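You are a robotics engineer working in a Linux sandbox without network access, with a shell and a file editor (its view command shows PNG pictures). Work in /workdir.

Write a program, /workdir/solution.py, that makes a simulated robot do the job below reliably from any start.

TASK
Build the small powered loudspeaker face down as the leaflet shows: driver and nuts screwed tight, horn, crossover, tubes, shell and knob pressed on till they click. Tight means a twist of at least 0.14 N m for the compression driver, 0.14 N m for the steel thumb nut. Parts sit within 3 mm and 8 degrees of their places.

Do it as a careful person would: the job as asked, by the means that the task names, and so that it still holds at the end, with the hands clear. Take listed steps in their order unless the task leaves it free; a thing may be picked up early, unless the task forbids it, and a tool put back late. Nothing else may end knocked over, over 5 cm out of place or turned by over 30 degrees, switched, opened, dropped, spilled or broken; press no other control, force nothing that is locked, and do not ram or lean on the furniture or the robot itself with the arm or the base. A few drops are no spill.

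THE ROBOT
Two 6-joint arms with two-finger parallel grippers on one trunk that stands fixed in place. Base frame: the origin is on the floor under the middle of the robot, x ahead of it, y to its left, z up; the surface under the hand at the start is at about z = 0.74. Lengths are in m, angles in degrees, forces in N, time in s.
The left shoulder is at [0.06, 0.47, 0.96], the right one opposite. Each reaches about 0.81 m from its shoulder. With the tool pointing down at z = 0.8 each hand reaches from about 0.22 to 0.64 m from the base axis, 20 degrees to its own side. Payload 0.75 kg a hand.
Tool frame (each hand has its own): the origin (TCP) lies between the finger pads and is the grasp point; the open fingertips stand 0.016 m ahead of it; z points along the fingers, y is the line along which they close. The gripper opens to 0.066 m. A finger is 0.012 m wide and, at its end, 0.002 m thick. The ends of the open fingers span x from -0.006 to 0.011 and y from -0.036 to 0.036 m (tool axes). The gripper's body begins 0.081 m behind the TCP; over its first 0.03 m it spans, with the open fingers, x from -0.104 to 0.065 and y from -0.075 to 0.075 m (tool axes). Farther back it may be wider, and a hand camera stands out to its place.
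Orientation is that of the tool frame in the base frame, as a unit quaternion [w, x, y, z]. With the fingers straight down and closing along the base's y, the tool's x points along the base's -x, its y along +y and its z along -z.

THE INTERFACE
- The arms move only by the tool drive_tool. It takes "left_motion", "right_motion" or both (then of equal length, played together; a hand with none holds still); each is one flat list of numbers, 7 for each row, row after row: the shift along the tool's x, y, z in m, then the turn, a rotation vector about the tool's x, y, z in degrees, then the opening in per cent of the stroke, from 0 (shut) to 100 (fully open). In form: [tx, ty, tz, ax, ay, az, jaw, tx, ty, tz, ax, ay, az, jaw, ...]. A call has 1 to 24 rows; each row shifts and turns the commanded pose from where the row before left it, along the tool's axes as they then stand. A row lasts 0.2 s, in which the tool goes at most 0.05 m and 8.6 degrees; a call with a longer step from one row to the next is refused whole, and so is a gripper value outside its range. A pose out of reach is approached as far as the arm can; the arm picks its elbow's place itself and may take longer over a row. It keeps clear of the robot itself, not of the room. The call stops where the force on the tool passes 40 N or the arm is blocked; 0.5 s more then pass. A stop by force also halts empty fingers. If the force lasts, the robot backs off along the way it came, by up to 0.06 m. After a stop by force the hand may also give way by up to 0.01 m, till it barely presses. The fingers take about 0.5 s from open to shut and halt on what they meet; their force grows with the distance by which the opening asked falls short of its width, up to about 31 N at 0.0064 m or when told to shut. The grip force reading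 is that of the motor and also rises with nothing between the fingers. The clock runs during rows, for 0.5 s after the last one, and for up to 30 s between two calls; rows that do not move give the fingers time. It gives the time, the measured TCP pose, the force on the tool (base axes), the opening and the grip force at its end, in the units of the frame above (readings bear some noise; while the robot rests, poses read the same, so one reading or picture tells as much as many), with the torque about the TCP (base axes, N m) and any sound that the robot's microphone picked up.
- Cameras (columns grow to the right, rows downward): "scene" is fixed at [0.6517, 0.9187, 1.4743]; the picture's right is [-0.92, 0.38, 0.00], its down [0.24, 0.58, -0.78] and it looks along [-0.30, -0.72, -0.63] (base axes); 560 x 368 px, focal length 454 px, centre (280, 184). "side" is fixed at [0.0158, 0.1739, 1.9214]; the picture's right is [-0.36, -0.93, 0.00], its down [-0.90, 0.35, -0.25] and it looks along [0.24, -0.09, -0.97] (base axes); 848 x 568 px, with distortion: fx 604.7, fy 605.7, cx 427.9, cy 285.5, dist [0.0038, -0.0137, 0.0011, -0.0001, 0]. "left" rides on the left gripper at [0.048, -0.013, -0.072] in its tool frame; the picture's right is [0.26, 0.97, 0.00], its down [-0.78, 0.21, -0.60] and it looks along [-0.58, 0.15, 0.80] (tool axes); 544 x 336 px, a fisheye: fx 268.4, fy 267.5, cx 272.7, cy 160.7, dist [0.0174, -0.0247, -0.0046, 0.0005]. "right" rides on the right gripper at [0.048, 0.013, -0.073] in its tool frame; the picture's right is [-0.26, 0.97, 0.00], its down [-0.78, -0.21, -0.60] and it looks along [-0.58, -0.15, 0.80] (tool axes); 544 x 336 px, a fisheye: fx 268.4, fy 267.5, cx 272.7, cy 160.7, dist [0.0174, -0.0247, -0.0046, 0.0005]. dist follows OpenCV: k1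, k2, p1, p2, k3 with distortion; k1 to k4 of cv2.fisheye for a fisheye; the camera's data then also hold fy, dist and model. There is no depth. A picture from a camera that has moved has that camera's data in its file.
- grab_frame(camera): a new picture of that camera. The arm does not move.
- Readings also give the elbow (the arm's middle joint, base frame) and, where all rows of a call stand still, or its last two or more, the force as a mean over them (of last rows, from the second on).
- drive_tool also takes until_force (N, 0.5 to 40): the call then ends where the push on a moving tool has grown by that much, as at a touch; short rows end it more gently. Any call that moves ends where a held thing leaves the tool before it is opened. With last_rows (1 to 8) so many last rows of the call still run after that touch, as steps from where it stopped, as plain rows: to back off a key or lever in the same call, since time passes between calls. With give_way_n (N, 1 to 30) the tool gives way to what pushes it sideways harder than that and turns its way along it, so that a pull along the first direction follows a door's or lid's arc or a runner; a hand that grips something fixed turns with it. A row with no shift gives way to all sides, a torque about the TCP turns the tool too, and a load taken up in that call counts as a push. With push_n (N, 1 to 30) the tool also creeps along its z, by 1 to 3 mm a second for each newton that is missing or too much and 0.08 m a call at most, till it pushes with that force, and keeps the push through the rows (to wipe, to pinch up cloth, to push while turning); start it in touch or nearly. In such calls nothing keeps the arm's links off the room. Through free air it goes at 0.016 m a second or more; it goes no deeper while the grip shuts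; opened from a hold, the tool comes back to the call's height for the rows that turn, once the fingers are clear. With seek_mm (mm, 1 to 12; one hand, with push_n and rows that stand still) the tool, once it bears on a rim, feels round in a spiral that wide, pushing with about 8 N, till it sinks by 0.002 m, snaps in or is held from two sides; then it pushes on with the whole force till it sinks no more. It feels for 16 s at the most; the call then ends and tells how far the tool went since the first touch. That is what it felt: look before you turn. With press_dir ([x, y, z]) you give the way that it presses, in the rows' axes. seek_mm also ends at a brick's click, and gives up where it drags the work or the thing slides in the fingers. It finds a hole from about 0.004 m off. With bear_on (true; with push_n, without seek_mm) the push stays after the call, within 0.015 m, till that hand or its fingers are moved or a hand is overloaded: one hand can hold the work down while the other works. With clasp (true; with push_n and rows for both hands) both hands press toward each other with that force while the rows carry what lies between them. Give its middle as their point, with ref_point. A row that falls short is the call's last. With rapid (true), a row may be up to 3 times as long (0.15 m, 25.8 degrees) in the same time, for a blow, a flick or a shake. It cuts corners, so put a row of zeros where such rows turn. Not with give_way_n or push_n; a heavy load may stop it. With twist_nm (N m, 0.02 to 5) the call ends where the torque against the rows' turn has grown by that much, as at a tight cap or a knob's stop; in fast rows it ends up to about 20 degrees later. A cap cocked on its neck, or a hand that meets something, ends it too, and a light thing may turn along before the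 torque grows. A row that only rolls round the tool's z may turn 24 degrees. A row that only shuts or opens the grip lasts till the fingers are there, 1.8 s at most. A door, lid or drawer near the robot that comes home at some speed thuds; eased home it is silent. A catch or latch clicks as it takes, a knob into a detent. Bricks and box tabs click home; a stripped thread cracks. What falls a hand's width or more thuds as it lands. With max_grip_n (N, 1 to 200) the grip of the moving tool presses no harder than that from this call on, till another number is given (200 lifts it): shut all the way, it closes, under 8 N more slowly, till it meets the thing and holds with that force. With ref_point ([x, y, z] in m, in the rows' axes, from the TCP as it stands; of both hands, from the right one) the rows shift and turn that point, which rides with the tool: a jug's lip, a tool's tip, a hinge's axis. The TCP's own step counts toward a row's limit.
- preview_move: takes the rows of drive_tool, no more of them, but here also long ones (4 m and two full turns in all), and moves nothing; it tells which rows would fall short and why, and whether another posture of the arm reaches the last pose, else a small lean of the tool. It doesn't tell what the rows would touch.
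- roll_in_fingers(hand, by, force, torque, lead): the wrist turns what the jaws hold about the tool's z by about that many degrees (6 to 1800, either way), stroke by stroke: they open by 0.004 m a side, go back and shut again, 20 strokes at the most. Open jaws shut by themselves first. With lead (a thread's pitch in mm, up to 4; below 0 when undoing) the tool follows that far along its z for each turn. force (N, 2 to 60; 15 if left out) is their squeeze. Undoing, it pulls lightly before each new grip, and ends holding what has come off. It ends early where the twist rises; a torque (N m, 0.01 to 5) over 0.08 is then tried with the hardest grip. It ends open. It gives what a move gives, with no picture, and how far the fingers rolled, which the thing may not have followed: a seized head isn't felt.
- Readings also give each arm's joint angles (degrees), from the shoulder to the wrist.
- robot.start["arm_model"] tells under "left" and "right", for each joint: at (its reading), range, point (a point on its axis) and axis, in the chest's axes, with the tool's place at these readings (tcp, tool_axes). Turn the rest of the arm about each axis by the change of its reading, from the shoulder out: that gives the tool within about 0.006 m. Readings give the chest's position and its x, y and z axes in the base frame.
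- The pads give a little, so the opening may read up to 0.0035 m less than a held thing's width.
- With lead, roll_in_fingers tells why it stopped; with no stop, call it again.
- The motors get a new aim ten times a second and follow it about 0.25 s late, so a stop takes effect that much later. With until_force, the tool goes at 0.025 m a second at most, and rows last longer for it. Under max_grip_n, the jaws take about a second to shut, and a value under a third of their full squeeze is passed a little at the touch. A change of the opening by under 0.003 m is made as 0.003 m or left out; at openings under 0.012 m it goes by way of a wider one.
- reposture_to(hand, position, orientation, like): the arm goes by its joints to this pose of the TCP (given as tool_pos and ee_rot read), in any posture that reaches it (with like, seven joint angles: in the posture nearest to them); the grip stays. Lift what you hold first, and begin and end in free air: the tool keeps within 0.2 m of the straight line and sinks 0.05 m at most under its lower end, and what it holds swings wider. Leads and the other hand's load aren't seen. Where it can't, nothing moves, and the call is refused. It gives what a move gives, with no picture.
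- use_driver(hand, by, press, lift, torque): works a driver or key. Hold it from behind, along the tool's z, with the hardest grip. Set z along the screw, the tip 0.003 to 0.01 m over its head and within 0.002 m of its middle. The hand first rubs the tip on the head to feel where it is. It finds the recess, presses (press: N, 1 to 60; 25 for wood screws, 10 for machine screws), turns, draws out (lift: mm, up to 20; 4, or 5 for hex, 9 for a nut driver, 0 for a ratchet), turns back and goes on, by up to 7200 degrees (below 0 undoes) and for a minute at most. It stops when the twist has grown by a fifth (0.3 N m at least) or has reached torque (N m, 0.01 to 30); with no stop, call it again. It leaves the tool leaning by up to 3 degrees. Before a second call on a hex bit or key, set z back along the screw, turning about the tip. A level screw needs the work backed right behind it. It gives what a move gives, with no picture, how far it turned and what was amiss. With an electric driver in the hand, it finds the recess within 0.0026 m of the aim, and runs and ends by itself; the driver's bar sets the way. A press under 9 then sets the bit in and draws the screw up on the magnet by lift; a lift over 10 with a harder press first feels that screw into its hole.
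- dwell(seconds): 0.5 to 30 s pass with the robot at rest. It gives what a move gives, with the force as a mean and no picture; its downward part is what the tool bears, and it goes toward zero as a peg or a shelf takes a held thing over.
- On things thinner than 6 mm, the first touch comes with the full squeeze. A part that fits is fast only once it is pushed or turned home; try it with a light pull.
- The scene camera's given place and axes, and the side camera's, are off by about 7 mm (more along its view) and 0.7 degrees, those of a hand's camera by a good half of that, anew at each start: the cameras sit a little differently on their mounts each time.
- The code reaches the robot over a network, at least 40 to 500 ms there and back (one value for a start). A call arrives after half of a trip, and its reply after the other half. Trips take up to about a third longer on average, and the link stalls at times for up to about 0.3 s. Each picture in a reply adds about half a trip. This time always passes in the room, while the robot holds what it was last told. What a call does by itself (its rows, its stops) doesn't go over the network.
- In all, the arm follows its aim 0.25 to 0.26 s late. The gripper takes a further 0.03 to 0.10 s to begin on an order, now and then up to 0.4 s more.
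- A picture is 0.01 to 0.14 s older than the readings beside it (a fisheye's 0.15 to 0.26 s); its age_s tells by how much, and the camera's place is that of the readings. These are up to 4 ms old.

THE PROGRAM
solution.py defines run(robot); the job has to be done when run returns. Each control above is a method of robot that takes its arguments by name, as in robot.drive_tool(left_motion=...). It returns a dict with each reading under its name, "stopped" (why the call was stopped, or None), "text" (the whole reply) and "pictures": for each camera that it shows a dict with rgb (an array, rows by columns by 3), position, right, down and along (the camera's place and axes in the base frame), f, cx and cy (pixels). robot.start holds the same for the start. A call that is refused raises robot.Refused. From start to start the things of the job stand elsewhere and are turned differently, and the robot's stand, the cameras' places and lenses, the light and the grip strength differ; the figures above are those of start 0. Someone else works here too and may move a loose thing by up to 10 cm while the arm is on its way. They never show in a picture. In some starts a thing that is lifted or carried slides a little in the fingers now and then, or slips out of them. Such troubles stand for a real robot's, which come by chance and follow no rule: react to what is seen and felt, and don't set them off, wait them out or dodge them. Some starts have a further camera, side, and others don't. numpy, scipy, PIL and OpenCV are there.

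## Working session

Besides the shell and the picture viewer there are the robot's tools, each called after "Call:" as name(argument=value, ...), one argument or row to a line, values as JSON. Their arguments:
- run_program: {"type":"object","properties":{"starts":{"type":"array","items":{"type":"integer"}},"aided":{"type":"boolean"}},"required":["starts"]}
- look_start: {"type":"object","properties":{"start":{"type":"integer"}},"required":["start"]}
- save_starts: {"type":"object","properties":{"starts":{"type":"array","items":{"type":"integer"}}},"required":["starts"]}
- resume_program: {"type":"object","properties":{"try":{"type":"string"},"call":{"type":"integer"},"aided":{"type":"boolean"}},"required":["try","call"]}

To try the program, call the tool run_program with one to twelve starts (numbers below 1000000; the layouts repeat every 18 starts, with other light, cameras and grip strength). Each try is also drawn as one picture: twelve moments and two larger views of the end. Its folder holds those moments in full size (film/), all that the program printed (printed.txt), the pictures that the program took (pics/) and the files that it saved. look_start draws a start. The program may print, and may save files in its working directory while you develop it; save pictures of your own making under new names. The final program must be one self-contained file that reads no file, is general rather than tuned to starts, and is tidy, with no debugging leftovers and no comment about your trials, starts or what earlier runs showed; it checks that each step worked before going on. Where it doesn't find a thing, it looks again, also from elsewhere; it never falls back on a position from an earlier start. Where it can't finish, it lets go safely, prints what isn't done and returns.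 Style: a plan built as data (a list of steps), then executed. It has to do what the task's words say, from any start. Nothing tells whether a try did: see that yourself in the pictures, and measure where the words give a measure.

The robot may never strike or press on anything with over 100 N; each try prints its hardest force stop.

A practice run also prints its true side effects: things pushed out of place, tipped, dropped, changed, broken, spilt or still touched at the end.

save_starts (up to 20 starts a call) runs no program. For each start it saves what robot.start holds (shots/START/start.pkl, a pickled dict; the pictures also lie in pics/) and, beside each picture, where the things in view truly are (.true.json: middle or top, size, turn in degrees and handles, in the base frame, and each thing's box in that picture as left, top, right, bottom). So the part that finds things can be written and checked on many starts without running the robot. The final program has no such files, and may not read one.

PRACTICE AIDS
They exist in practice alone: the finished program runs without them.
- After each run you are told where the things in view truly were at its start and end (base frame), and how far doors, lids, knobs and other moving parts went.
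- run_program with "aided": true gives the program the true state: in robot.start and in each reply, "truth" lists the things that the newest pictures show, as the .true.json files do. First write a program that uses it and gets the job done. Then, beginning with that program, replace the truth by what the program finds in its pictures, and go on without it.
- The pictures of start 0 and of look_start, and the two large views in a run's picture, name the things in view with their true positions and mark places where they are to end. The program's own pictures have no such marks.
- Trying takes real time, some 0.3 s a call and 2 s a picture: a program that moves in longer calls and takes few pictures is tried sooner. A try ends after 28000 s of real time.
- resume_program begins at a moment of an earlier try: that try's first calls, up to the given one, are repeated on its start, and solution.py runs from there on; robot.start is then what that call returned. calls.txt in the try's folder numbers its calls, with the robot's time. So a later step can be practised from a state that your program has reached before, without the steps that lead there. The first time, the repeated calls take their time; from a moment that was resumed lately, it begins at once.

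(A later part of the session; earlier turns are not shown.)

```bash
cd /workdir; ls -la . src dev; wc -l src/*; cat solution.py
```

```text
.:
total 48
drwxr-xr-x  9 agent agent 4096 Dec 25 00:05 .
drwxr-xr-x 22 root  root  4096 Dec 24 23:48 ..
drwxr-xr-x  3 agent agent 4096 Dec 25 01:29 dev
drwxr-xr-x  2 agent agent 4096 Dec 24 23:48 pics
drwxr-xr-x 20 agent agent 4096 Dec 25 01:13 runs
drwxr-xr-x 20 agent agent 4096 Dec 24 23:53 shots
-rw-r--r--  1 agent agent  542 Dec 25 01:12 solution.py
drwxr-xr-x  2 agent agent 4096 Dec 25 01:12 src
drwxr-xr-x  3 agent agent 4096 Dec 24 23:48 start0
drwxr-xr-x  2 agent agent 4096 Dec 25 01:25 view

dev:
total 260
drwxr-xr-x 3 agent agent  4096 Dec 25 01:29 .
drwxr-xr-x 9 agent agent  4096 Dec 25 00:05 ..
drwxr-xr-x 2 agent agent  4096 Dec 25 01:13 __pycache__
-rw-r--r-- 1 agent agent   680 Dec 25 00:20 e1.py
-rw-r--r-- 1 agent agent  1536 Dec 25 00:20 e2.py
-rw-r--r-- 1 agent agent   601 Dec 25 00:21 e3.py
-rw-r--r-- 1 agent agent   478 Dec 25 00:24 e4.py
-rw-r--r-- 1 agent agent  1294 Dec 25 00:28 e5.py
-rw-r--r-- 1 agent agent   554 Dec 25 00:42 e6.py
-rw-r--r-- 1 agent agent  1266 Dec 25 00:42 e7.py
-rw-r--r-- 1 agent agent 62610 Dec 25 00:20 err.pkl
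-rw-r--r-- 1 agent agent  7633 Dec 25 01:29 harness.py
-rw-r--r-- 1 agent agent  1022 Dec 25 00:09 k1.py
-rw-r--r-- 1 agent agent   172 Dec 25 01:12 last.sh
-rw-r--r-- 1 agent agent   803 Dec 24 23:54 lay.py
-rw-r--r-- 1 agent agent  5437 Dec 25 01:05 lib.py
-rw-r--r-- 1 agent agent   741 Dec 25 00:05 m1.py
-rw-r--r-- 1 agent agent   399 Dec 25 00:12 m2.py
-rw-r--r-- 1 agent agent  1746 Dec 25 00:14 m3.py
-rw-r--r-- 1 agent agent  2358 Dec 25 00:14 m4.py
-rw-r--r-- 1 agent agent  1903 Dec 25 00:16 m5.py
-rw-r--r-- 1 agent agent  2215 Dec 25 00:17 m6.py
-rw-r--r-- 1 agent agent   827 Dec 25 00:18 m7.py
-rw-r--r-- 1 agent agent  4951 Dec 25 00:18 models.py
-rw-r--r-- 1 agent agent   816 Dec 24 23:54 mont.py
-rw-r--r-- 1 agent agent  6204 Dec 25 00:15 mounts.pkl
-rw-r--r-- 1 agent agent   908 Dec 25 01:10 p1.py
-rw-r--r-- 1 agent agent   575 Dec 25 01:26 p2.py
-rw-r--r-- 1 agent agent   966 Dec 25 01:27 p3.py
-rw-r--r-- 1 agent agent  1816 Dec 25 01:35 p4.py
-rw-r--r-- 1 agent agent  2742 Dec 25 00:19 params.pkl
-rw-r--r-- 1 agent agent  1117 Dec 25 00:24 plot.py
-rw-r--r-- 1 agent agent 23269 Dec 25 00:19 poses.pkl
-rw-r--r-- 1 agent agent  2236 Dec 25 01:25 r1.py
-rw-r--r-- 1 agent agent  1500 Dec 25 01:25 refit.py
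-rw-r--r-- 1 agent agent   328 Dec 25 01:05 s1.py
-rw-r--r-- 1 agent agent  1002 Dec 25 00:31 t1.py
-rw-r--r-- 1 agent agent  4264 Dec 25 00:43 x1.py
-rw-r--r-- 1 agent agent  3361 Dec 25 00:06 xlib.py
-rw-r--r-- 1 agent agent   920 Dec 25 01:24 zoom.py

src:
total 108
drwxr-xr-x 2 agent agent  4096 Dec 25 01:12 .
drwxr-xr-x 9 agent agent  4096 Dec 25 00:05 ..
-rw-r--r-- 1 agent agent  1894 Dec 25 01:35 a_geometry.py
-rw-r--r-- 1 agent agent  7924 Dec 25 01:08 b_shapes.py
-rw-r--r-- 1 agent agent  4108 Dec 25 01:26 c_parts.py
-rw-r--r-- 1 agent agent 13249 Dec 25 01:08 d_vision.py
-rw-r--r-- 1 agent agent  4957 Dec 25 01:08 e_kinematics.py
-rw-r--r-- 1 agent agent  2718 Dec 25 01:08 f_belief.py
-rw-r--r-- 1 agent agent  8157 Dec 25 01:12 g_arm.py
-rw-r--r-- 1 agent agent  4272 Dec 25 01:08 h_eyes.py
-rw-r--r-- 1 agent agent  3275 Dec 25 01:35 i_room.py
-rw-r--r-- 1 agent agent 16157 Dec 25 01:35 j_planner.py
-rw-r--r-- 1 agent agent  1668 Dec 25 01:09 k_plan.py
-rw-r--r-- 1 agent agent  9915 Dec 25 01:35 l_worker.py
   88 src/a_geometry.py
  147 src/b_shapes.py
   81 src/c_parts.py
  245 src/d_vision.py
   93 src/e_kinematics.py
   72 src/f_belief.py
  168 src/g_arm.py
   84 src/h_eyes.py
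   74 src/i_room.py
  287 src/j_planner.py
   38 src/k_plan.py
  226 src/l_worker.py
 1603 total
import sys; sys.path.insert(0,'/workdir/dev')
from harness import *
import traceback
def run(robot):
    try:
        w=aided(robot); save(w,'calibrated')
        w.restation(PLAN); save(w,'station')
        b=w.part('baffle'); w.view(b.pose()[:3,3],.22)
        for i,step in enumerate(PLAN[:2]):
            t=w.fit(step,PLAN[i:]); save(w,step.name)
            if step.twist:
                arm=w.screw(step,t); save(w,step.name+' run down')
    except Exception:
        log(traceback.format_exc()); print(traceback.format_exc()[-500:])
```

```bash
cd /workdir; cat src/a_geometry.py src/b_shapes.py src/c_parts.py
```

```text
import itertools
from dataclasses import dataclass
from functools import cached_property

import cv2
import numpy as np
from scipy.optimize import linear_sum_assignment
from scipy.spatial.transform import Rotation

MM = 0.001
UP = np.array([0.0, 0.0, 1.0])


# ---------------------------------------------------------------- geometry

def turn(vector):
    """Rotation matrix of a rotation vector in radians."""
    return cv2.Rodrigues(np.asarray(vector, float))[0]


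def rotvec(matrix):
    return Rotation.from_matrix(matrix).as_rotvec()


def about(axis, degrees):
    return turn(np.eye(3)["xyz".index(axis)] * np.radians(degrees))


def pose(position=(0, 0, 0), rotation=np.eye(3)):
    result = np.eye(4)
    result[:3, :3], result[:3, 3] = rotation, position
    return result


def flat_pose(x, y, z, yaw=0.0):
    return pose((x, y, z), about("z", yaw))


def inverse(a):
    return pose(-a[:3, :3].T @ a[:3, 3], a[:3, :3].T)


def apply(a, points):
    return np.asarray(points) @ a[:3, :3].T + a[:3, 3]


def apply_all(places, points):
    return points @ places[:, :3, :3].transpose(0, 2, 1) + places[:, None, :3, 3]


def lifted(a, height):
    return pose((0, 0, height)) @ a


def backed(tool, distance):
    return tool @ pose((0, 0, -distance))


def nudge(step):
    """Pose of a shift and a rotation vector."""
    return pose(step[:3], turn(step[3:6]))


def step_of(a):
    return np.r_[a[:3, 3], rotvec(a[:3, :3])]


def yaw_of(a):
    return np.degrees(np.arctan2(a[1, 0] - a[0, 1], a[0, 0] + a[1, 1]))


def wrap(degrees, period=360.0):
    return (degrees + period / 2) % period - period / 2


def unit(v):
    v = np.asarray(v, float)
    return v / np.maximum(np.linalg.norm(v, axis=-1, keepdims=True), 1e-12)


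def norm(v):
    return float(np.linalg.norm(v))


def angle_between(a, b):
    return float(np.degrees(np.arccos(np.clip(unit(a) @ unit(b), -1, 1))))


# ---------------------------------------------------------------- shapes

# Rough colours. None stands for bare metal, which may look like anything.
COLOURS = {
    "table": (150, 195, 155), "wood": (185, 145, 85), "black": (38, 38, 38), "white": (205, 205, 200),
    "grey": (85, 85, 90), "green": (45, 130, 70), "yellow": (215, 175, 45), "red": (185, 45, 40),
    "blue": (45, 85, 165), "orange": (215, 115, 45), "copper": (110, 70, 30), "finger": (28, 30, 26),
    "shell": (58, 58, 62), "bore": (40, 45, 42), "brass": None, "steel": None, "plate": None, "unknown": None,
}
MATERIALS = list(COLOURS)
PALETTE = np.array([COLOURS[m] or (np.nan,) * 3 for m in MATERIALS], float)
BOX_FACES = ((0, 1, 2, 3), (4, 5, 6, 7), (0, 1, 5, 4), (1, 2, 6, 5), (2, 3, 7, 6), (3, 0, 4, 7))
BOX_EDGES = [(i, (i + 1) % 4) for i in range(4)] + [(4 + i, 4 + (i + 1) % 4) for i in range(4)] + [
    (i, i + 4) for i in range(4)]


class Shape:
    """A rigid thing made of six-sided blocks and upright cones, given in mm and kept in m."""

    def __init__(self):
        self.blocks, self.faces, self.cones, self.lines, self.rings = [], [], [], [], []
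        self.corners = np.zeros((0, 3))
        self.sampled, self.skins = {}, {}

    def hull(self, material, corners, edges=BOX_EDGES):
        corners = np.array(corners, float) * MM
        planes = []
        for face in BOX_FACES:
            a, b, c, d = corners[list(face)]
            self.faces.append((a, b, c, d))
            normal = unit(np.cross(c - a, d - b))
            normal *= np.sign(normal @ (a - corners.mean(0)))
            planes.append(np.r_[normal, (corners @ normal).max()])
        self.blocks.append((np.array(planes), MATERIALS.index(material)))
        self.lines += [(corners[i], corners[j]) for i, j in edges]
        self.corners = np.vstack([self.corners, corners])
        return self

    def box(self, material, x, y, length, width, bottom, top, taper=None, edges=BOX_EDGES):
        levels = ((length, width, bottom), (*(taper or (length, width)), top))
        return self.hull(material, [(x + i * a / 2, y + j * b / 2, z) for a, b, z in levels
                                    for i, j in ((-1, -1), (1, -1), (1, 1), (-1, 1))], edges)

    def cone(self, material, x, y, radius, bottom, top, top_radius=None):
        top_radius = radius if top_radius is None else top_radius
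        self.cones.append(np.r_[np.array([x, y, radius, top_radius, bottom, top]) * MM, MATERIALS.index(material)])
        for r, z in ((radius, bottom), (top_radius, top)):
            self.rings.append(np.array([x, y, z, r]) * MM)
            rim = [(x + r * np.cos(a), y + r * np.sin(a), z) for a in np.arange(8) * np.pi / 4]
            self.corners = np.vstack([self.corners, np.array(rim) * MM])
        return self

    def spot(self, material, x, y, radius, z):
        """A round mark or hole in a level face."""
        self.cone(material, x, y, radius, z - 0.05, z + 0.05)
        del self.rings[-2]
        return self

    def skin(self, spacing):
        """Points all over the surface."""
        def shares(length):
            return np.linspace(0, 1, int(length / spacing) + 2)[:, None]

        if spacing not in self.skins:
            parts = []
            for a, b, c, d in self.faces:
                u, v = shares(max(norm(b - a), norm(c - d))), shares(max(norm(d - a), norm(c - b)))[:, None]
                parts.append(((1 - v) * (a + u * (b - a)) + v * (d + u * (c - d))).reshape(-1, 3))
            for x, y, r0, r1, z0, z1, _ in self.cones:
                profile = np.array([(0, z0), (r0, z0), (r1, z1), (0, z1)])
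                for r, z in np.vstack([a + shares(norm(b - a)) * (b - a) for a, b in zip(profile, profile[1:])]):
                    angles = 2 * np.pi * shares(2 * np.pi * r)
                    parts.append(np.c_[x + r * np.cos(angles), y + r * np.sin(angles), z + 0 * angles])
            self.skins[spacing] = np.vstack(parts)
        return self.skins[spacing]

    def outline(self, eye, spacing):
        """Points on all edges and on the cones' contours as seen from eye, with the edges' directions."""
        key = round(np.log(spacing) * 4)
        spacing = np.exp(key / 4)
        if key not in self.sampled:
            parts = [along_line(a, b, spacing) for a, b in self.lines]
            for x, y, z, r in self.rings:
                count = max(8, int(2 * np.pi * r / spacing))
                a = np.arange(count) * 2 * np.pi / count
                parts.append(np.c_[x + r * np.cos(a), y + r * np.sin(a), z + 0 * a, -np.sin(a), np.cos(a), 0 * a])
            self.sampled[key] = np.vstack(parts)
        parts = [self.sampled[key]]
        for x, y, r0, r1, z0, z1, _ in self.cones:
            away = np.hypot(eye[0] - x, eye[1] - y)
            at_eye = r0 + (r1 - r0) * (eye[2] - z0) / (z1 - z0)
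            if z1 - z0 > 1.5 * MM and abs(at_eye) < away:
                for side in (-1, 1):
                    a = np.arctan2(eye[1] - y, eye[0] - x) + side * np.arccos(at_eye / away)
                    ends = [np.array([x + r * np.cos(a), y + r * np.sin(a), z]) for r, z in ((r0, z0), (r1, z1))]
                    parts.append(along_line(*ends, spacing))
        both = np.vstack(parts)
        return both[:, :3], both[:, 3:]

    def cast(self, eye, rays):
        """Distance, material and face number of the first hit of each unit ray from eye."""
        count = len(rays)
        depth, material, face = np.full(count, np.inf), np.zeros(count, int), np.zeros(count, int)
        low, high = self.corners.min(0) - 5 * MM, self.corners.max(0) + 5 * MM
        rays = np.where(np.abs(rays) < 1e-9, 1e-9, rays)
        t0, t1 = (low - eye) / rays, (high - eye) / rays
        chosen = np.flatnonzero(np.maximum(np.minimum(t0, t1).max(1), 0) < np.maximum(t0, t1).min(1))
        if not len(chosen):
            return depth, material, face
        d = rays[chosen]
        hits, kinds, faces = [], [], []
        for planes, kind in self.blocks:
            slope = planes[:, :3] @ d.T
            with np.errstate(divide="ignore", invalid="ignore"):
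                t = (planes[:, 3] - planes[:, :3] @ eye)[:, None] / slope
            entering = np.where(slope < 0, t, -np.inf)
            enter, leave = entering.max(0), np.where(slope >= 0, t, np.inf).min(0)
            hits.append(np.where((enter < leave) & (enter > 0), enter, np.inf))
            kinds.append(kind)
            faces.append(np.rint(planes[:, :3] @ (7, 31, 101)).astype(int)[entering.argmax(0)])
        for x, y, r0, r1, z0, z1, kind in self.cones:
            flare = (r1 - r0) / (z1 - z0)
            ox, oy, at_eye = eye[0] - x, eye[1] - y, r0 + flare * (eye[2] - z0)
            a = d[:, 0] ** 2 + d[:, 1] ** 2 - (flare * d[:, 2]) ** 2
            b = ox * d[:, 0] + oy * d[:, 1] - at_eye * flare * d[:, 2]
            with np.errstate(divide="ignore", invalid="ignore"):
                wall = (-b - np.sqrt(b * b - a * (ox * ox + oy * oy - at_eye ** 2))) / a
            height = eye[2] + wall * d[:, 2]
            wall = np.where((height >= z0) & (height <= z1) & (wall > 0), wall, np.inf)
            z, r = (z1, r1) if eye[2] > z1 else (z0, r0)
            cap = (z - eye[2]) / d[:, 2]
            cap = np.where((cap > 0) & (np.hypot(ox + cap * d[:, 0], oy + cap * d[:, 1]) <= r), cap, np.inf)
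            hits.append(np.minimum(wall, cap))
            kinds.append(int(kind))
            faces.append(np.where(cap < wall, 101, 500))
        first, columns = np.argmin(hits, 0), np.arange(len(d))
        depth[chosen] = np.array(hits)[first, columns]
        material[chosen], face[chosen] = np.array(kinds)[first], np.array(faces)[first, columns]
        return depth, material, face


def along_line(a, b, spacing):
    count = max(1, int(round(norm(b - a) / spacing)))
    share = (np.arange(count)[:, None] + 0.5) / count
    return np.c_[a + share * (b - a), np.tile(unit(b - a), (count, 1))]


# ---------------------------------------------------------------- parts

SIDES = (-1, 1)


def rail(back, foot, crest, length, top):
    """A ridge on the baffle along y; its upright face is at x = back."""
    return np.array([(back + i * width, j * length / 2, z) for width, z in ((foot, 19.4), (crest, top))
                     for i, j in ((0, -1), (1, -1), (1, 1), (0, 1))])


def baffle_shape():
    shape = Shape().box("black", 0, 0, 290, 190, 0, 6).box("wood", 0, 0, 290, 190, 6, 19.4)
    shape.spot("black", -68, 0, 52, 19.4).box("black", 88, 0, 45.8, 65.8, 19.4, 19.5, edges=BOX_EDGES[4:8])
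    for quarter in range(4):
        rim, seat = ((rail(134.6, 4.7, 0.8, 140, 27.3), rail(34.4, -3.6, -2, 60, 26.2)),
                     (rail(84.6, 4.7, 0.8, 240, 27.3), rail(44.4, -3.6, -2, 44, 26.2)))[quarter % 2]
        spin = about("z", 90 * quarter).T
        shape.hull("wood", rim @ spin).hull("black", seat @ spin + (88, 0, 0))
    for k in SIDES:
        shape.cone("steel", -68 + k * 50, k * 50, 1.9, 19.4, 37.4).cone("white", -68 + k * 50, -k * 50, 1.9, 19.4, 31.3)
        shape.cone("white", 24, k * 47, 5, 19.4, 24.8).cone("white", 24, k * 47, 1.7, 24.8, 33)
        shape.cone("black", 100, k * 64, 10.2, 19.4, 26)
    return shape


def woofer_shape():
    shape = Shape().box("plate", 0, 0, 120, 120, 0, 4.2).cone("black", 0, 0, 50.9, 4.2, 32, 20)
    shape.cone("brass", 0, 0, 25, 32, 35.8).cone("black", 0, 0, 27, 35.8, 51.8).cone("brass", 0, 0, 25, 51.8, 55.8)
    strut = np.array([(r + d, y, z) for r, z in ((55.2, 4.2), (24.2, 35.6)) for d, y in ((-3, -6), (0, -6), (0, 6), (-3, 6))])
    for quarter in range(4):
        shape.hull("plate", strut @ about("z", 90 * quarter).T, [(1, 5), (2, 6), (1, 2)])
        shape.spot("steel", *(about("z", 90 * quarter) @ (50, 50, 0))[:2], 3.2, 4.2)
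    return shape


def amplifier_shape():
    shape = Shape().box("plate", 0, 0, 176, 120, 12, 15).box("blue", -18, 0, 44, 80, 15, 33)
    shape.cone("steel", 37.5, 26.7, 2, 15, 24).spot("steel", 37.5, 26.7, 5.3, 15).spot("black", 36.5, -28, 12, 15)
    for k in SIDES:
        shape.spot("steel", k * 77, 0, 2.9, 15)
    return shape


def horn_shape():
    shape = Shape().box("grey", 0, 0, 60, 80, 0, 3.3).box("grey", 0, 0, 52, 72, 3.3, 21.8, (22, 22))
    shape.cone("black", 0, 0, 15, 21.8, 36.2).cone("brass", 0, 0, 12.5, 36.2, 43)
    return shape.cone("brass", 0, 0, 12.5, 43, 45, 9)


def crossover_shape():
    shape = Shape().box("green", 0, 0, 30, 110, 0, 1.7).cone("copper", 0, 0, 11.6, 1.7, 19)
    shape.cone("green", 0, 0, 13.1, 19, 20)
    for k in SIDES:
        shape.box("yellow", 0, k * 27, 21, 11.2, 1.7, 13.7).spot("steel", 0, k * 47, 2, 1.7)
    return shape


def shell_shape():
    shape = Shape().box("orange", 171.5, 0, 9, 104, 51, 68)
    for k in SIDES:
        shape.box("shell", k * 104, 0, 82, 190, 90, 92.3).box("shell", 0, k * 72.2, 126, 45.6, 90, 92.3)
        shape.box("shell", 0, k * 92.5, 290, 5, 0, 90).box("shell", k * 142.5, 0, 5, 180, 0, 90)
        shape.cone("steel", k * 77, 0, 2, 92.3, 110).box("orange", 156, k * 46.5, 22, 11, 51, 68)
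    return shape


SHAPES = {
    "baffle": baffle_shape(), "woofer": woofer_shape(), "amplifier": amplifier_shape(), "horn": horn_shape(),
    "crossover": crossover_shape(), "shell": shell_shape(),
    "driver": Shape().cone("steel", 0, 0, 24.4, 0, 11.6).cone("black", 0, 0, 26, 11.6, 22.8).cone(
        "steel", 0, 0, 24.4, 22.8, 28),
    "nut": Shape().cone("steel", 0, 0, 7.5, 0, 12).cone("steel", 0, 0, 10.5, 12, 22).spot("bore", 0, 0, 2.6, 22),
    "knob": Shape().cone("yellow", 0, 0, 11, 0, 17),
    "tube": Shape().cone("red", 0, 0, 13.2, 0, 55).spot("black", 0, 0, 11, 0).spot("black", 0, 0, 11, 55),
}
FINGER_TIP = [(-19.6, 5, -35), (18.5, 5, -35), (18.5, 24.1, -35), (-19.6, 24.1, -35),
              (-1.6, 0.1, 16), (8.5, 0.1, 16), (8.5, 1.7, 16), (-1.6, 1.7, 16)]
FINGER_ROOT = [(-32, 8, -66), (30, 8, -66), (30, 40, -66), (-32, 40, -66), *FINGER_TIP[:4]]
FINGER = Shape().hull("finger", FINGER_TIP, BOX_EDGES[4:]).hull("finger", FINGER_ROOT, [])
MIRROR = np.diag([1.0, -1.0, 1.0, 1.0])
```

```bash
cd /workdir; cat src/d_vision.py src/e_kinematics.py src/f_belief.py
```

```text
# ---------------------------------------------------------------- pictures

class Picture:
    """One picture with its lens and the camera pose that came with it."""

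    def __init__(self, data):
        self.rgb = np.asarray(data["rgb"], np.float32)
        self.smooth = cv2.GaussianBlur(self.rgb, (0, 0), 0.6)
        self.height, self.width = self.rgb.shape[:2]
        self.focal = np.array([data["f"], data.get("fy", data["f"])])
        self.centre = np.array([data["cx"], data["cy"]]) - 0.5
        self.fisheye = data.get("model") == "fisheye"
        self.dist = np.r_[data.get("dist", np.zeros(5))]
        u, _, vt = np.linalg.svd(np.c_[data["right"], data["down"], data["along"]])
        self.read = pose(data["position"], u @ vt)
        self.pose = self.read
        self.usable = np.ones((self.height, self.width), np.uint8)
        if self.fisheye:
            rows, columns = np.indices(self.usable.shape)
            self.usable[np.hypot(columns - self.centre[0], rows - self.centre[1]) > 0.5 * self.width - 4] = 0
        self.usable[:2] = self.usable[-2:] = self.usable[:, :2] = self.usable[:, -2:] = 0

    def bend(self, r):
        """Distorted radius of the angle (fisheye) or tangent (other lenses) r."""
        k, s = self.dist, r * r
        return r * (1 + s * (k[0] + s * (k[1] + (s * (k[2] + s * k[3]) if self.fisheye else 0))))

    def project(self, points):
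        """Pixels of points in the camera frame; far outside the picture for those behind it."""
        side = np.maximum(np.hypot(points[..., 0], points[..., 1]), 1e-9)
        angle = np.arctan2(side, points[..., 2])
        limit = 1.3 if self.fisheye else 0.9
        radius = self.bend(np.minimum(angle, limit) if self.fisheye else np.tan(np.minimum(angle, limit)))
        radius = radius + np.maximum(angle - limit, 0)
        return points[..., :2] * (radius / side)[..., None] * self.focal + self.centre

    def rays(self, pixels):
        flat = (np.asarray(pixels, float) - self.centre) / self.focal
        radius = np.maximum(np.linalg.norm(flat, axis=-1), 1e-9)
        r = np.minimum(radius, 1.3)
        for _ in range(5):
            r = np.minimum(r * radius / self.bend(r), 1.3)
        angle = r if self.fisheye else np.arctan(r)
        return np.concatenate([flat * (np.sin(angle) / radius)[..., None], np.cos(angle)[..., None]], -1)

    def sample(self, image, pixels, how=cv2.INTER_LINEAR):
        grid = np.asarray(pixels, np.float32)
        if grid.size == 0:
            return np.zeros(grid.shape[:-1] + image.shape[2:], image.dtype)
        flat = grid.reshape(-1, 2)
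        flat = np.pad(flat, ((0, -len(flat) % 512), (0, 0))).reshape(-1, 512, 2)
        values = cv2.remap(image, flat, None, how, borderMode=cv2.BORDER_CONSTANT)
        return values.reshape(-1, *image.shape[2:])[:grid.size // 2].reshape(grid.shape[:-1] + image.shape[2:])

    def sees(self, pixels):
        return self.sample(self.usable, pixels, cv2.INTER_NEAREST) > 0


def cast_all(bodies, rays):
    """First hits of camera rays on bodies, which are pairs of a shape and its pose in the camera frame."""
    depth, material, face = np.full(len(rays), np.inf), np.zeros(len(rays), int), np.zeros(len(rays), int)
    for shape, place in bodies:
        t, m, f = shape.cast(inverse(place)[:3, 3], rays @ place[:3, :3])
        nearer = t < depth
        depth[nearer], material[nearer], face[nearer] = t[nearer], m[nearer], f[nearer]
    return depth, material, face


class Edges:
    """The edges of one body that a picture should show, and the picture's edges found across them."""

    def __init__(self, picture, shape, place, others=(), spacing=3.0, backdrop="table"):
        self.picture, self.place = picture, place
        eye = inverse(place)[:3, 3]
        near = np.linalg.norm(np.clip(eye, shape.corners.min(0), shape.corners.max(0)) - eye)
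        points, directions = shape.outline(eye, spacing * max(near, 0.07) / picture.focal[0])
        seen = apply(place, points)
        pixels = picture.project(seen)
        tangent = picture.project(seen + 1e-4 * directions @ place[:3, :3].T) - pixels
        distance = np.linalg.norm(seen, axis=1)
        keep = picture.sees(pixels) & (np.linalg.norm(tangent, axis=1) > 0.3e-4 * picture.focal[0] / distance)
        points, seen, pixels, distance = points[keep], seen[keep], pixels[keep], distance[keep]
        normal = unit(tangent[keep]) @ np.array([[0.0, 1.0], [-1.0, 0.0]])
        rays = np.vstack([unit(seen), picture.rays(pixels - 0.7 * normal), picture.rays(pixels + 0.7 * normal)])
        depth, material, face = (a.reshape(3, -1) for a in cast_all([(shape, place), *others], rays))
        material = np.where(np.isfinite(depth), material, MATERIALS.index(backdrop))
        alike = material[1] == material[2]
        with np.errstate(invalid="ignore"):
            gap = np.abs(depth[1] - depth[2]) > 4 * MM
        keep = (depth[0] > distance - 0.6 * MM) & (~alike | (face[1] != face[2]))
        keep &= np.isfinite(depth[1:]).any(0) & (depth[1:].min(0) > distance - 6 * MM)
        self.points, self.seen, self.pixels, self.normal = points[keep], seen[keep], pixels[keep], normal[keep]
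        self.material, self.distance = material[1:, keep], distance[keep]
        change = PALETTE[self.material[1]] - PALETTE[self.material[0]]
        self.signed = np.linalg.norm(np.nan_to_num(change), axis=1) > 50
        self.change = unit(np.nan_to_num(change))
        self.weight = np.where(self.signed, 1.0, np.where(alike[keep], np.where(gap[keep], 0.3, 0.2), 0.7))
        slopes = [(picture.project(self.seen + 1e-5 * axis) - self.pixels) / 1e-5 for axis in np.eye(3)]
        by_shift = np.stack([(s * self.normal).sum(1) for s in slopes], 1) @ place[:3, :3]
        self.jacobian = np.c_[by_shift, np.cross(self.points, by_shift)]

    def __len__(self):
        return len(self.points)

    def rate(self, slope, level):
        """How much a colour slope across each edge looks like that edge, from 0 to 1."""
        size = np.linalg.norm(slope, axis=-1)
        along = np.maximum(np.einsum("n...c,nc->n...", slope, self.change), 0)
        signed = self.signed.reshape((-1,) + (1,) * (size.ndim - 1))
        strength = np.where(signed, along * along / np.maximum(size, 1e-6), size) / (2.5 + 0.03 * level)
        return strength ** 2 / (1 + strength ** 2), size

    def search(self, reach):
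        """Finds the likeliest edges within reach pixels along each normal."""
        steps = np.arange(-reach - 2, reach + 3.0)
        line = self.pixels[:, None] + steps[None, :, None] * self.normal[:, None]
        tangent = (self.normal @ np.array([[0.0, -1.0], [1.0, 0.0]]))[:, None]
        profile = sum(self.picture.sample(self.picture.smooth, line + k * tangent) for k in (-1, 0, 1)) / 3
        usable = self.picture.sees(line)
        score, size = self.rate((profile[:, 2:] - profile[:, :-2]) / 2, profile[:, 1:-1].mean(-1))
        before, here, after = size[:, :-2], size[:, 1:-1], size[:, 2:]
        peak = (here >= before) & (here > after) & usable[:, :-4] & usable[:, 4:]
        fine = steps[2:-2] + np.where(peak, 0.5 * (before - after) / np.minimum(before - 2 * here + after, -1e-6), 0)
        score = np.where(peak, score[:, 1:-1], 0)
        best = np.argsort(-score, axis=1)[:, :4]
        self.offsets, self.scores = np.take_along_axis(fine, best, 1), np.take_along_axis(score, best, 1)
        return self

    def match(self, moved, blur):
        """Offsets still to go and their weights, when the edges have moved so far along their normals."""
        miss = self.offsets - moved[:, None]
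        share = self.scores * np.exp(-0.5 * (miss / blur) ** 2)
        total = share.sum(1)
        return (share * miss).sum(1) / np.maximum(total, 1e-9), self.weight * total / (total + 0.15)

    def support(self, blur=1.0):
        """Share of the expected edges that the picture shows."""
        if not len(self):
            return 0.0
        found = (self.scores * np.exp(-0.5 * (self.offsets / blur) ** 2)).max(1)
        return float(found @ self.weight / self.weight.sum())


class Fit:
    """Fits values with a normal prior to pictures.

    scene_of(values) lists views; a view is (picture, bodies to fit, other bodies, backdrop).
    """

    def __init__(self, scene_of, cov, spacing=4.0):
        self.scene_of, self.root, self.spacing = scene_of, np.linalg.cholesky(cov), spacing
        self.x = np.zeros(len(cov))
        base = [inverse(p) for p in self.places(self.x)]
        self.trust = np.ones(len(base))
        self.chain = np.array([[small_step(b @ p) for b, p in zip(base, self.places(1e-3 * axis))]
                               for axis in np.eye(len(cov))]) / 1e-3

    def places(self, x):
        return [place for view in self.scene_of(self.root @ x) for _, place in view[1]]

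    def expected(self, spacing):
        return [Edges(picture, *body, [*bodies[:i], *bodies[i + 1:], *others], spacing, backdrop)
                for picture, bodies, others, backdrop in self.scene_of(self.root @ self.x)
                for i, body in enumerate(bodies)]

    def slopes(self, edges):
        return [e.jacobian @ self.chain[:, i].T for i, e in enumerate(edges)]

    def shift(self, edges, shifts):
        """Starts afresh from the likeliest values that move each body's edges by its shift in pixels."""
        information, pull = np.eye(len(self.x)), np.zeros(len(self.x))
        for e, slope, shift in zip(edges, self.slopes(edges), shifts):
            information += slope.T @ slope / max(len(e), 1)
            pull += slope.T @ (e.normal @ shift) / max(len(e), 1)
        self.x = np.linalg.solve(information, pull)

    def settle(self):
        """Refines the values, first by a coarse search if they are vague; false if too little is in view."""
        edges = self.expected(2 * self.spacing)
        slope = np.vstack(self.slopes(edges))
        if sum(e.weight.sum() for e in edges) < 3:
            return False
        doubt = np.sqrt(np.square(slope).sum(1).mean())
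        if doubt > 3:
            results = []
            for shift, _ in best_shifts([e for e in edges if len(e)], int(min(3.5 * doubt, 45)), 2 + (doubt > 6), 2):
                self.shift(edges, [shift] * len(edges))
                results.append((self.refine((int(min(doubt + 3, 12)), 5, 3)).support(), self.x, self.edges))
            _, self.x, self.edges = max(results, key=lambda result: result[0])
        else:
            self.refine((7, 3) if doubt > 1.2 else (4,))
        self.trust[:] = [np.clip(5 * e.support() - 0.75, 0, 1) for e in self.edges]
        self.refine((2,))
        return True

    def support(self):
        return sum(e.support() * e.weight.sum() for e in self.edges) / max(self.weight(), 1e-6)

    def weight(self):
        return sum(e.weight.sum() for e in self.edges)

    def refine(self, reaches):
        for reach in reaches:
            self.edges = [e.search(reach) for e in self.expected(self.spacing * (1.5 if reach > 5 else 1))]
            slopes, step = self.slopes(self.edges), np.zeros(len(self.x))
            for blur in np.geomspace(max(0.6 * reach, 0.8), max(0.2 * reach, 0.6), 8):
                information, pull = np.eye(len(step)), -(self.x + step)
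                for e, slope, trust in zip(self.edges, slopes, self.trust):
                    miss, weight = e.match(slope @ step, blur)
                    weight = trust * weight / (1.5 * max(blur, 1.0)) ** 2 / (1 + e.weight.sum() / 120)
                    information += slope.T @ (slope * weight[:, None])
                    pull += slope.T @ (weight * miss)
                step += np.linalg.solve(information, pull)
            self.x = self.x + step
        for e, slope in zip(self.edges, slopes):
            e.offsets = e.offsets - (slope @ step)[:, None]
        self.values, self.cov = self.root @ self.x, self.root @ np.linalg.inv(information) @ self.root.T
        return self


def small_step(a):
    return np.r_[a[:3, 3], (a[2, 1] - a[1, 2]) / 2, (a[0, 2] - a[2, 0]) / 2, (a[1, 0] - a[0, 1]) / 2]


def best_shifts(edges, reach, stride=2, count=3):
    """Shifts in pixels, best first, that lay the expected edges on those of the picture, with their scores."""
    picture = edges[0].picture
    blurred = cv2.GaussianBlur(picture.rgb, (0, 0), 0.6 * stride)
    gradient = [cv2.Sobel(blurred, cv2.CV_32F, *order, ksize=1) * 0.5 * picture.usable[..., None]
                for order in ((1, 0), (0, 1))]
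    steps = np.arange(-(reach // stride), reach // stride + 1) * stride
    shifts = np.stack(np.meshgrid(steps, steps), -1)
    total = np.zeros(shifts.shape[:2])
    for e in edges:
        where = e.pixels[:, None, None] + shifts
        slope = sum(picture.sample(g, where) * e.normal[:, k, None, None, None].astype(np.float32)
                    for k, g in enumerate(gradient))
        score, _ = e.rate(0.7 * slope, picture.sample(blurred.mean(-1), where))
        total += np.tensordot(e.weight, score, 1)
    total /= max(sum(e.weight.sum() for e in edges), 1e-6)
    peaks = np.argwhere(total >= cv2.dilate(total, np.ones((3, 3))))
    peaks = sorted(peaks, key=lambda p: -total[p[0], p[1]])[:count]
    return [(shifts[r, c].astype(float), float(total[r, c])) for r, c in peaks]


# ---------------------------------------------------------------- kinematics

DOWN = np.diag([-1.0, 1.0, -1.0])
TURNING = (0, 1, 3, 4, 5, 6)
REACH = 0.597


class Kinematics:
    """Six joints: base, shoulder, elbow, forearm roll, wrist and tool roll, in radians, alike for both arms."""

    def __init__(self, model, chest):
        points, at = np.array(model["point"]), np.radians(model["at"])
        self.shoulder = points[1] + chest
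        self.signs = np.array([1, 1, 1, 1, 1, 1.0])
        self.signs[[0, 3, 5]] = np.sign(model["axis"][0][2])
        upper = points[3] - points[1]
        self.upper, self.fore = norm(upper), norm(points[5] - points[3])
        self.hand = norm(model["tcp"] - points[5])
        self.crook = np.arcsin(upper @ about("z", np.degrees(at[0] * self.signs[0]))[:, 0] / self.upper) - at[1]
        self.limits = np.sort(np.radians(model["range"])[list(TURNING)] * self.signs[:, None], 1)

    def chain(self, q):
        """The tool's pose, and a point and the axis of each joint."""
        links = ((0, 0, 0), self.upper * np.array([np.sin(self.crook), 0, np.cos(self.crook)]), (0, 0, self.fore),
                 (0, 0, 0), (0, 0, self.hand), (0, 0, 0))
        rotation, position, points, axes = np.eye(3), self.shoulder, [], []
        for angle, axis, link in zip(q, np.eye(3)[[2, 1, 1, 2, 1, 2]], links):
            points.append(position)
            axes.append(rotation @ axis)
            rotation = rotation @ turn(axis * angle)
            position = position + rotation @ link
        return pose(position, rotation), np.array(points), np.array(axes)

    def forward(self, q):
        return self.chain(q)[0]

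    def weight(self, q, load=0.0):
        """Torque of gravity on each joint, with a load in kg at the TCP."""
        tool, points, axes = self.chain(q)
        masses = np.array([0.8, 0.75, 0.8, load])
        centres = np.array([(points[1] + points[2]) / 2, (points[2] + points[4]) / 2,
                            0.55 * points[4] + 0.45 * tool[:3, 3], tool[:3, 3]])
        borne = masses * (np.arange(6)[:, None] <= (1, 2, 4, 5))
        arms = borne @ centres - borne.sum(1)[:, None] * points
        return 9.81 * (axes[:, 1] * arms[:, 0] - axes[:, 0] * arms[:, 1])

    def wrist(self, tool):
        """From the shoulder to the wrist."""
        return tool[..., :3, 3] - self.hand * tool[..., :3, 2] - self.shoulder

    def stretch(self, tool):
        return np.linalg.norm(self.wrist(tool), axis=-1)

    def within(self, tool):
        """The pose, drawn level toward the shoulder as far as it is out of reach."""
        x, y, z = self.wrist(tool)
        spare = min(np.sqrt(REACH ** 2 - z * z) / np.hypot(x, y) - 1, 0)
        return pose((spare * x, spare * y, 0)) @ tool

    def solve(self, tool):
        """Joint angles with the elbow up and the forearm rolled least; a far pose gives a straight arm."""
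        x, y, z = np.moveaxis(self.wrist(tool), -1, 0)
        base = np.arctan2(y, x)
        cosine = (x * x + y * y + z * z - self.upper ** 2 - self.fore ** 2) / (2 * self.upper * self.fore)
        bend = np.arccos(np.clip(cosine, -1, 1))
        lean = np.arctan2(np.hypot(x, y), z) - np.arctan2(self.fore * np.sin(bend), self.upper + self.fore * np.cos(bend))
        across = np.stack([-np.sin(base), np.cos(base), 0 * base], -1)
        along = np.stack([np.cos(base) * np.sin(lean + bend), np.sin(base) * np.sin(lean + bend), np.cos(lean + bend)], -1)
        rest = np.stack([np.cross(across, along), across, along], -2) @ tool[..., :3, :3]
        side = np.where(rest[..., 0, 2] >= 0, 1.0, -1.0)
        return np.stack([base, lean - self.crook, bend + self.crook,
                         np.arctan2(side * rest[..., 1, 2], side * rest[..., 0, 2]),
                         side * np.arccos(np.clip(rest[..., 2, 2], -1, 1)),
                         np.arctan2(side * rest[..., 2, 1], -side * rest[..., 2, 0])], -1)

    def strain(self, tool):
        """How awkward tool poses are; infinite where they are out of reach or near a limit or a singular posture."""
        q, stretch = self.solve(tool), self.stretch(tool)
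        margin = np.degrees(np.minimum(q - self.limits[:, 0], self.limits[:, 1] - q).min(-1))
        twist, bend = np.degrees(np.abs(q[..., 3])), np.degrees(q[..., 4])
        lean = np.degrees(np.arccos(np.clip(-tool[..., 2, 2], -1, 1)))
        cost = (np.maximum(stretch - 0.55, 0) / 0.025) ** 2 + (lean / 30) ** 2 + (twist / 45) ** 2
        cost = cost + (np.maximum(30 - bend, 0) / 15) ** 2 + (np.maximum(20 - margin, 0) / 12) ** 2
        wrist = self.wrist(tool)
        ahead = (wrist[..., 0] > 0.03) & (np.hypot(wrist[..., 0], wrist[..., 1]) > 0.13)
        return np.where(ahead & (stretch < REACH) & (margin > 7) & (twist < 80) & (bend > 10), cost, np.inf)


def tool_of(reply, hand):
    w, x, y, z = reply[hand + "_ee_rot"]
    return pose(reply[hand + "_tool_pos"], Rotation.from_quat([x, y, z, w]).as_matrix())


# ---------------------------------------------------------------- belief

TABLE = 0.74


def spread_of(shift, degrees):
    return np.r_[np.broadcast_to(shift, 3) * MM, np.radians(np.broadcast_to(degrees, 3))]


class Belief:
    """One normal distribution over the errors of both arms and of the poses of all things."""

    def __init__(self):
        self.mean, self.cov = np.zeros(0), np.zeros((0, 0))

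    def add(self, spread):
        slot = np.arange(len(spread)) + len(self.mean)
        self.mean, self.cov = np.pad(self.mean, (0, len(slot))), np.pad(self.cov, (0, len(slot)))
        self.loosen(slot, spread)
        return slot

    def loosen(self, slot, spread, keep=1.0):
        self.mean[slot] *= keep
        self.cov[slot] *= keep
        self.cov[:, slot] *= keep
        self.cov[slot, slot] += np.square(spread) + 1e-12

    def revise(self, slot, step, cov):
        """Takes over a better estimate of some values, and what follows from it for the others."""
        before = self.cov[np.ix_(slot, slot)]
        gain = np.linalg.solve(before, self.cov[slot]).T
        self.mean = self.mean + gain @ step
        self.cov = self.cov + gain @ (cov - before) @ gain.T
        self.cov = (self.cov + self.cov.T) / 2 + 1e-14 * np.eye(len(self.mean))


class Thing:
    """A part that rests on the table or rides on a hand or on another part."""

    def __init__(self, belief, kind, place, spread):
        self.belief, self.kind = belief, kind
        self.slot = belief.add(spread)
        self.put(None, place, spread)

    @property
    def shape(self):
        return SHAPES[self.kind]

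    def put(self, parent, anchor, spread, pivot=None):
        """Starts a new estimate of its pose in the parent's frame; it may be off by turns about the pivot."""
        self.parent, self.anchor, self.pivot = parent, anchor, anchor[:3, 3] if pivot is None else np.array(pivot)
        self.belief.loosen(self.slot, spread, keep=0.0)

    def local(self, values=None):
        step = (self.belief.mean if values is None else values)[self.slot]
        rotation = turn(step[3:])
        return pose(step[:3] + self.pivot - rotation @ self.pivot, rotation) @ self.anchor

    def pose(self, values=None):
        return self.parent.pose(values) @ self.local(values) if self.parent else self.local(values)

    def slots(self):
        return [*self.slot, *(self.parent.slots() if self.parent else ())]

    def root(self):
        return self.parent.root() if isinstance(self.parent, Thing) else self

    def loosen(self, shift, degrees):
        self.belief.loosen(self.slot, spread_of(shift, degrees))

    def may_slide(self, shift, degrees):
        self.loosen((shift, shift, 0), (0, 0, degrees))
```

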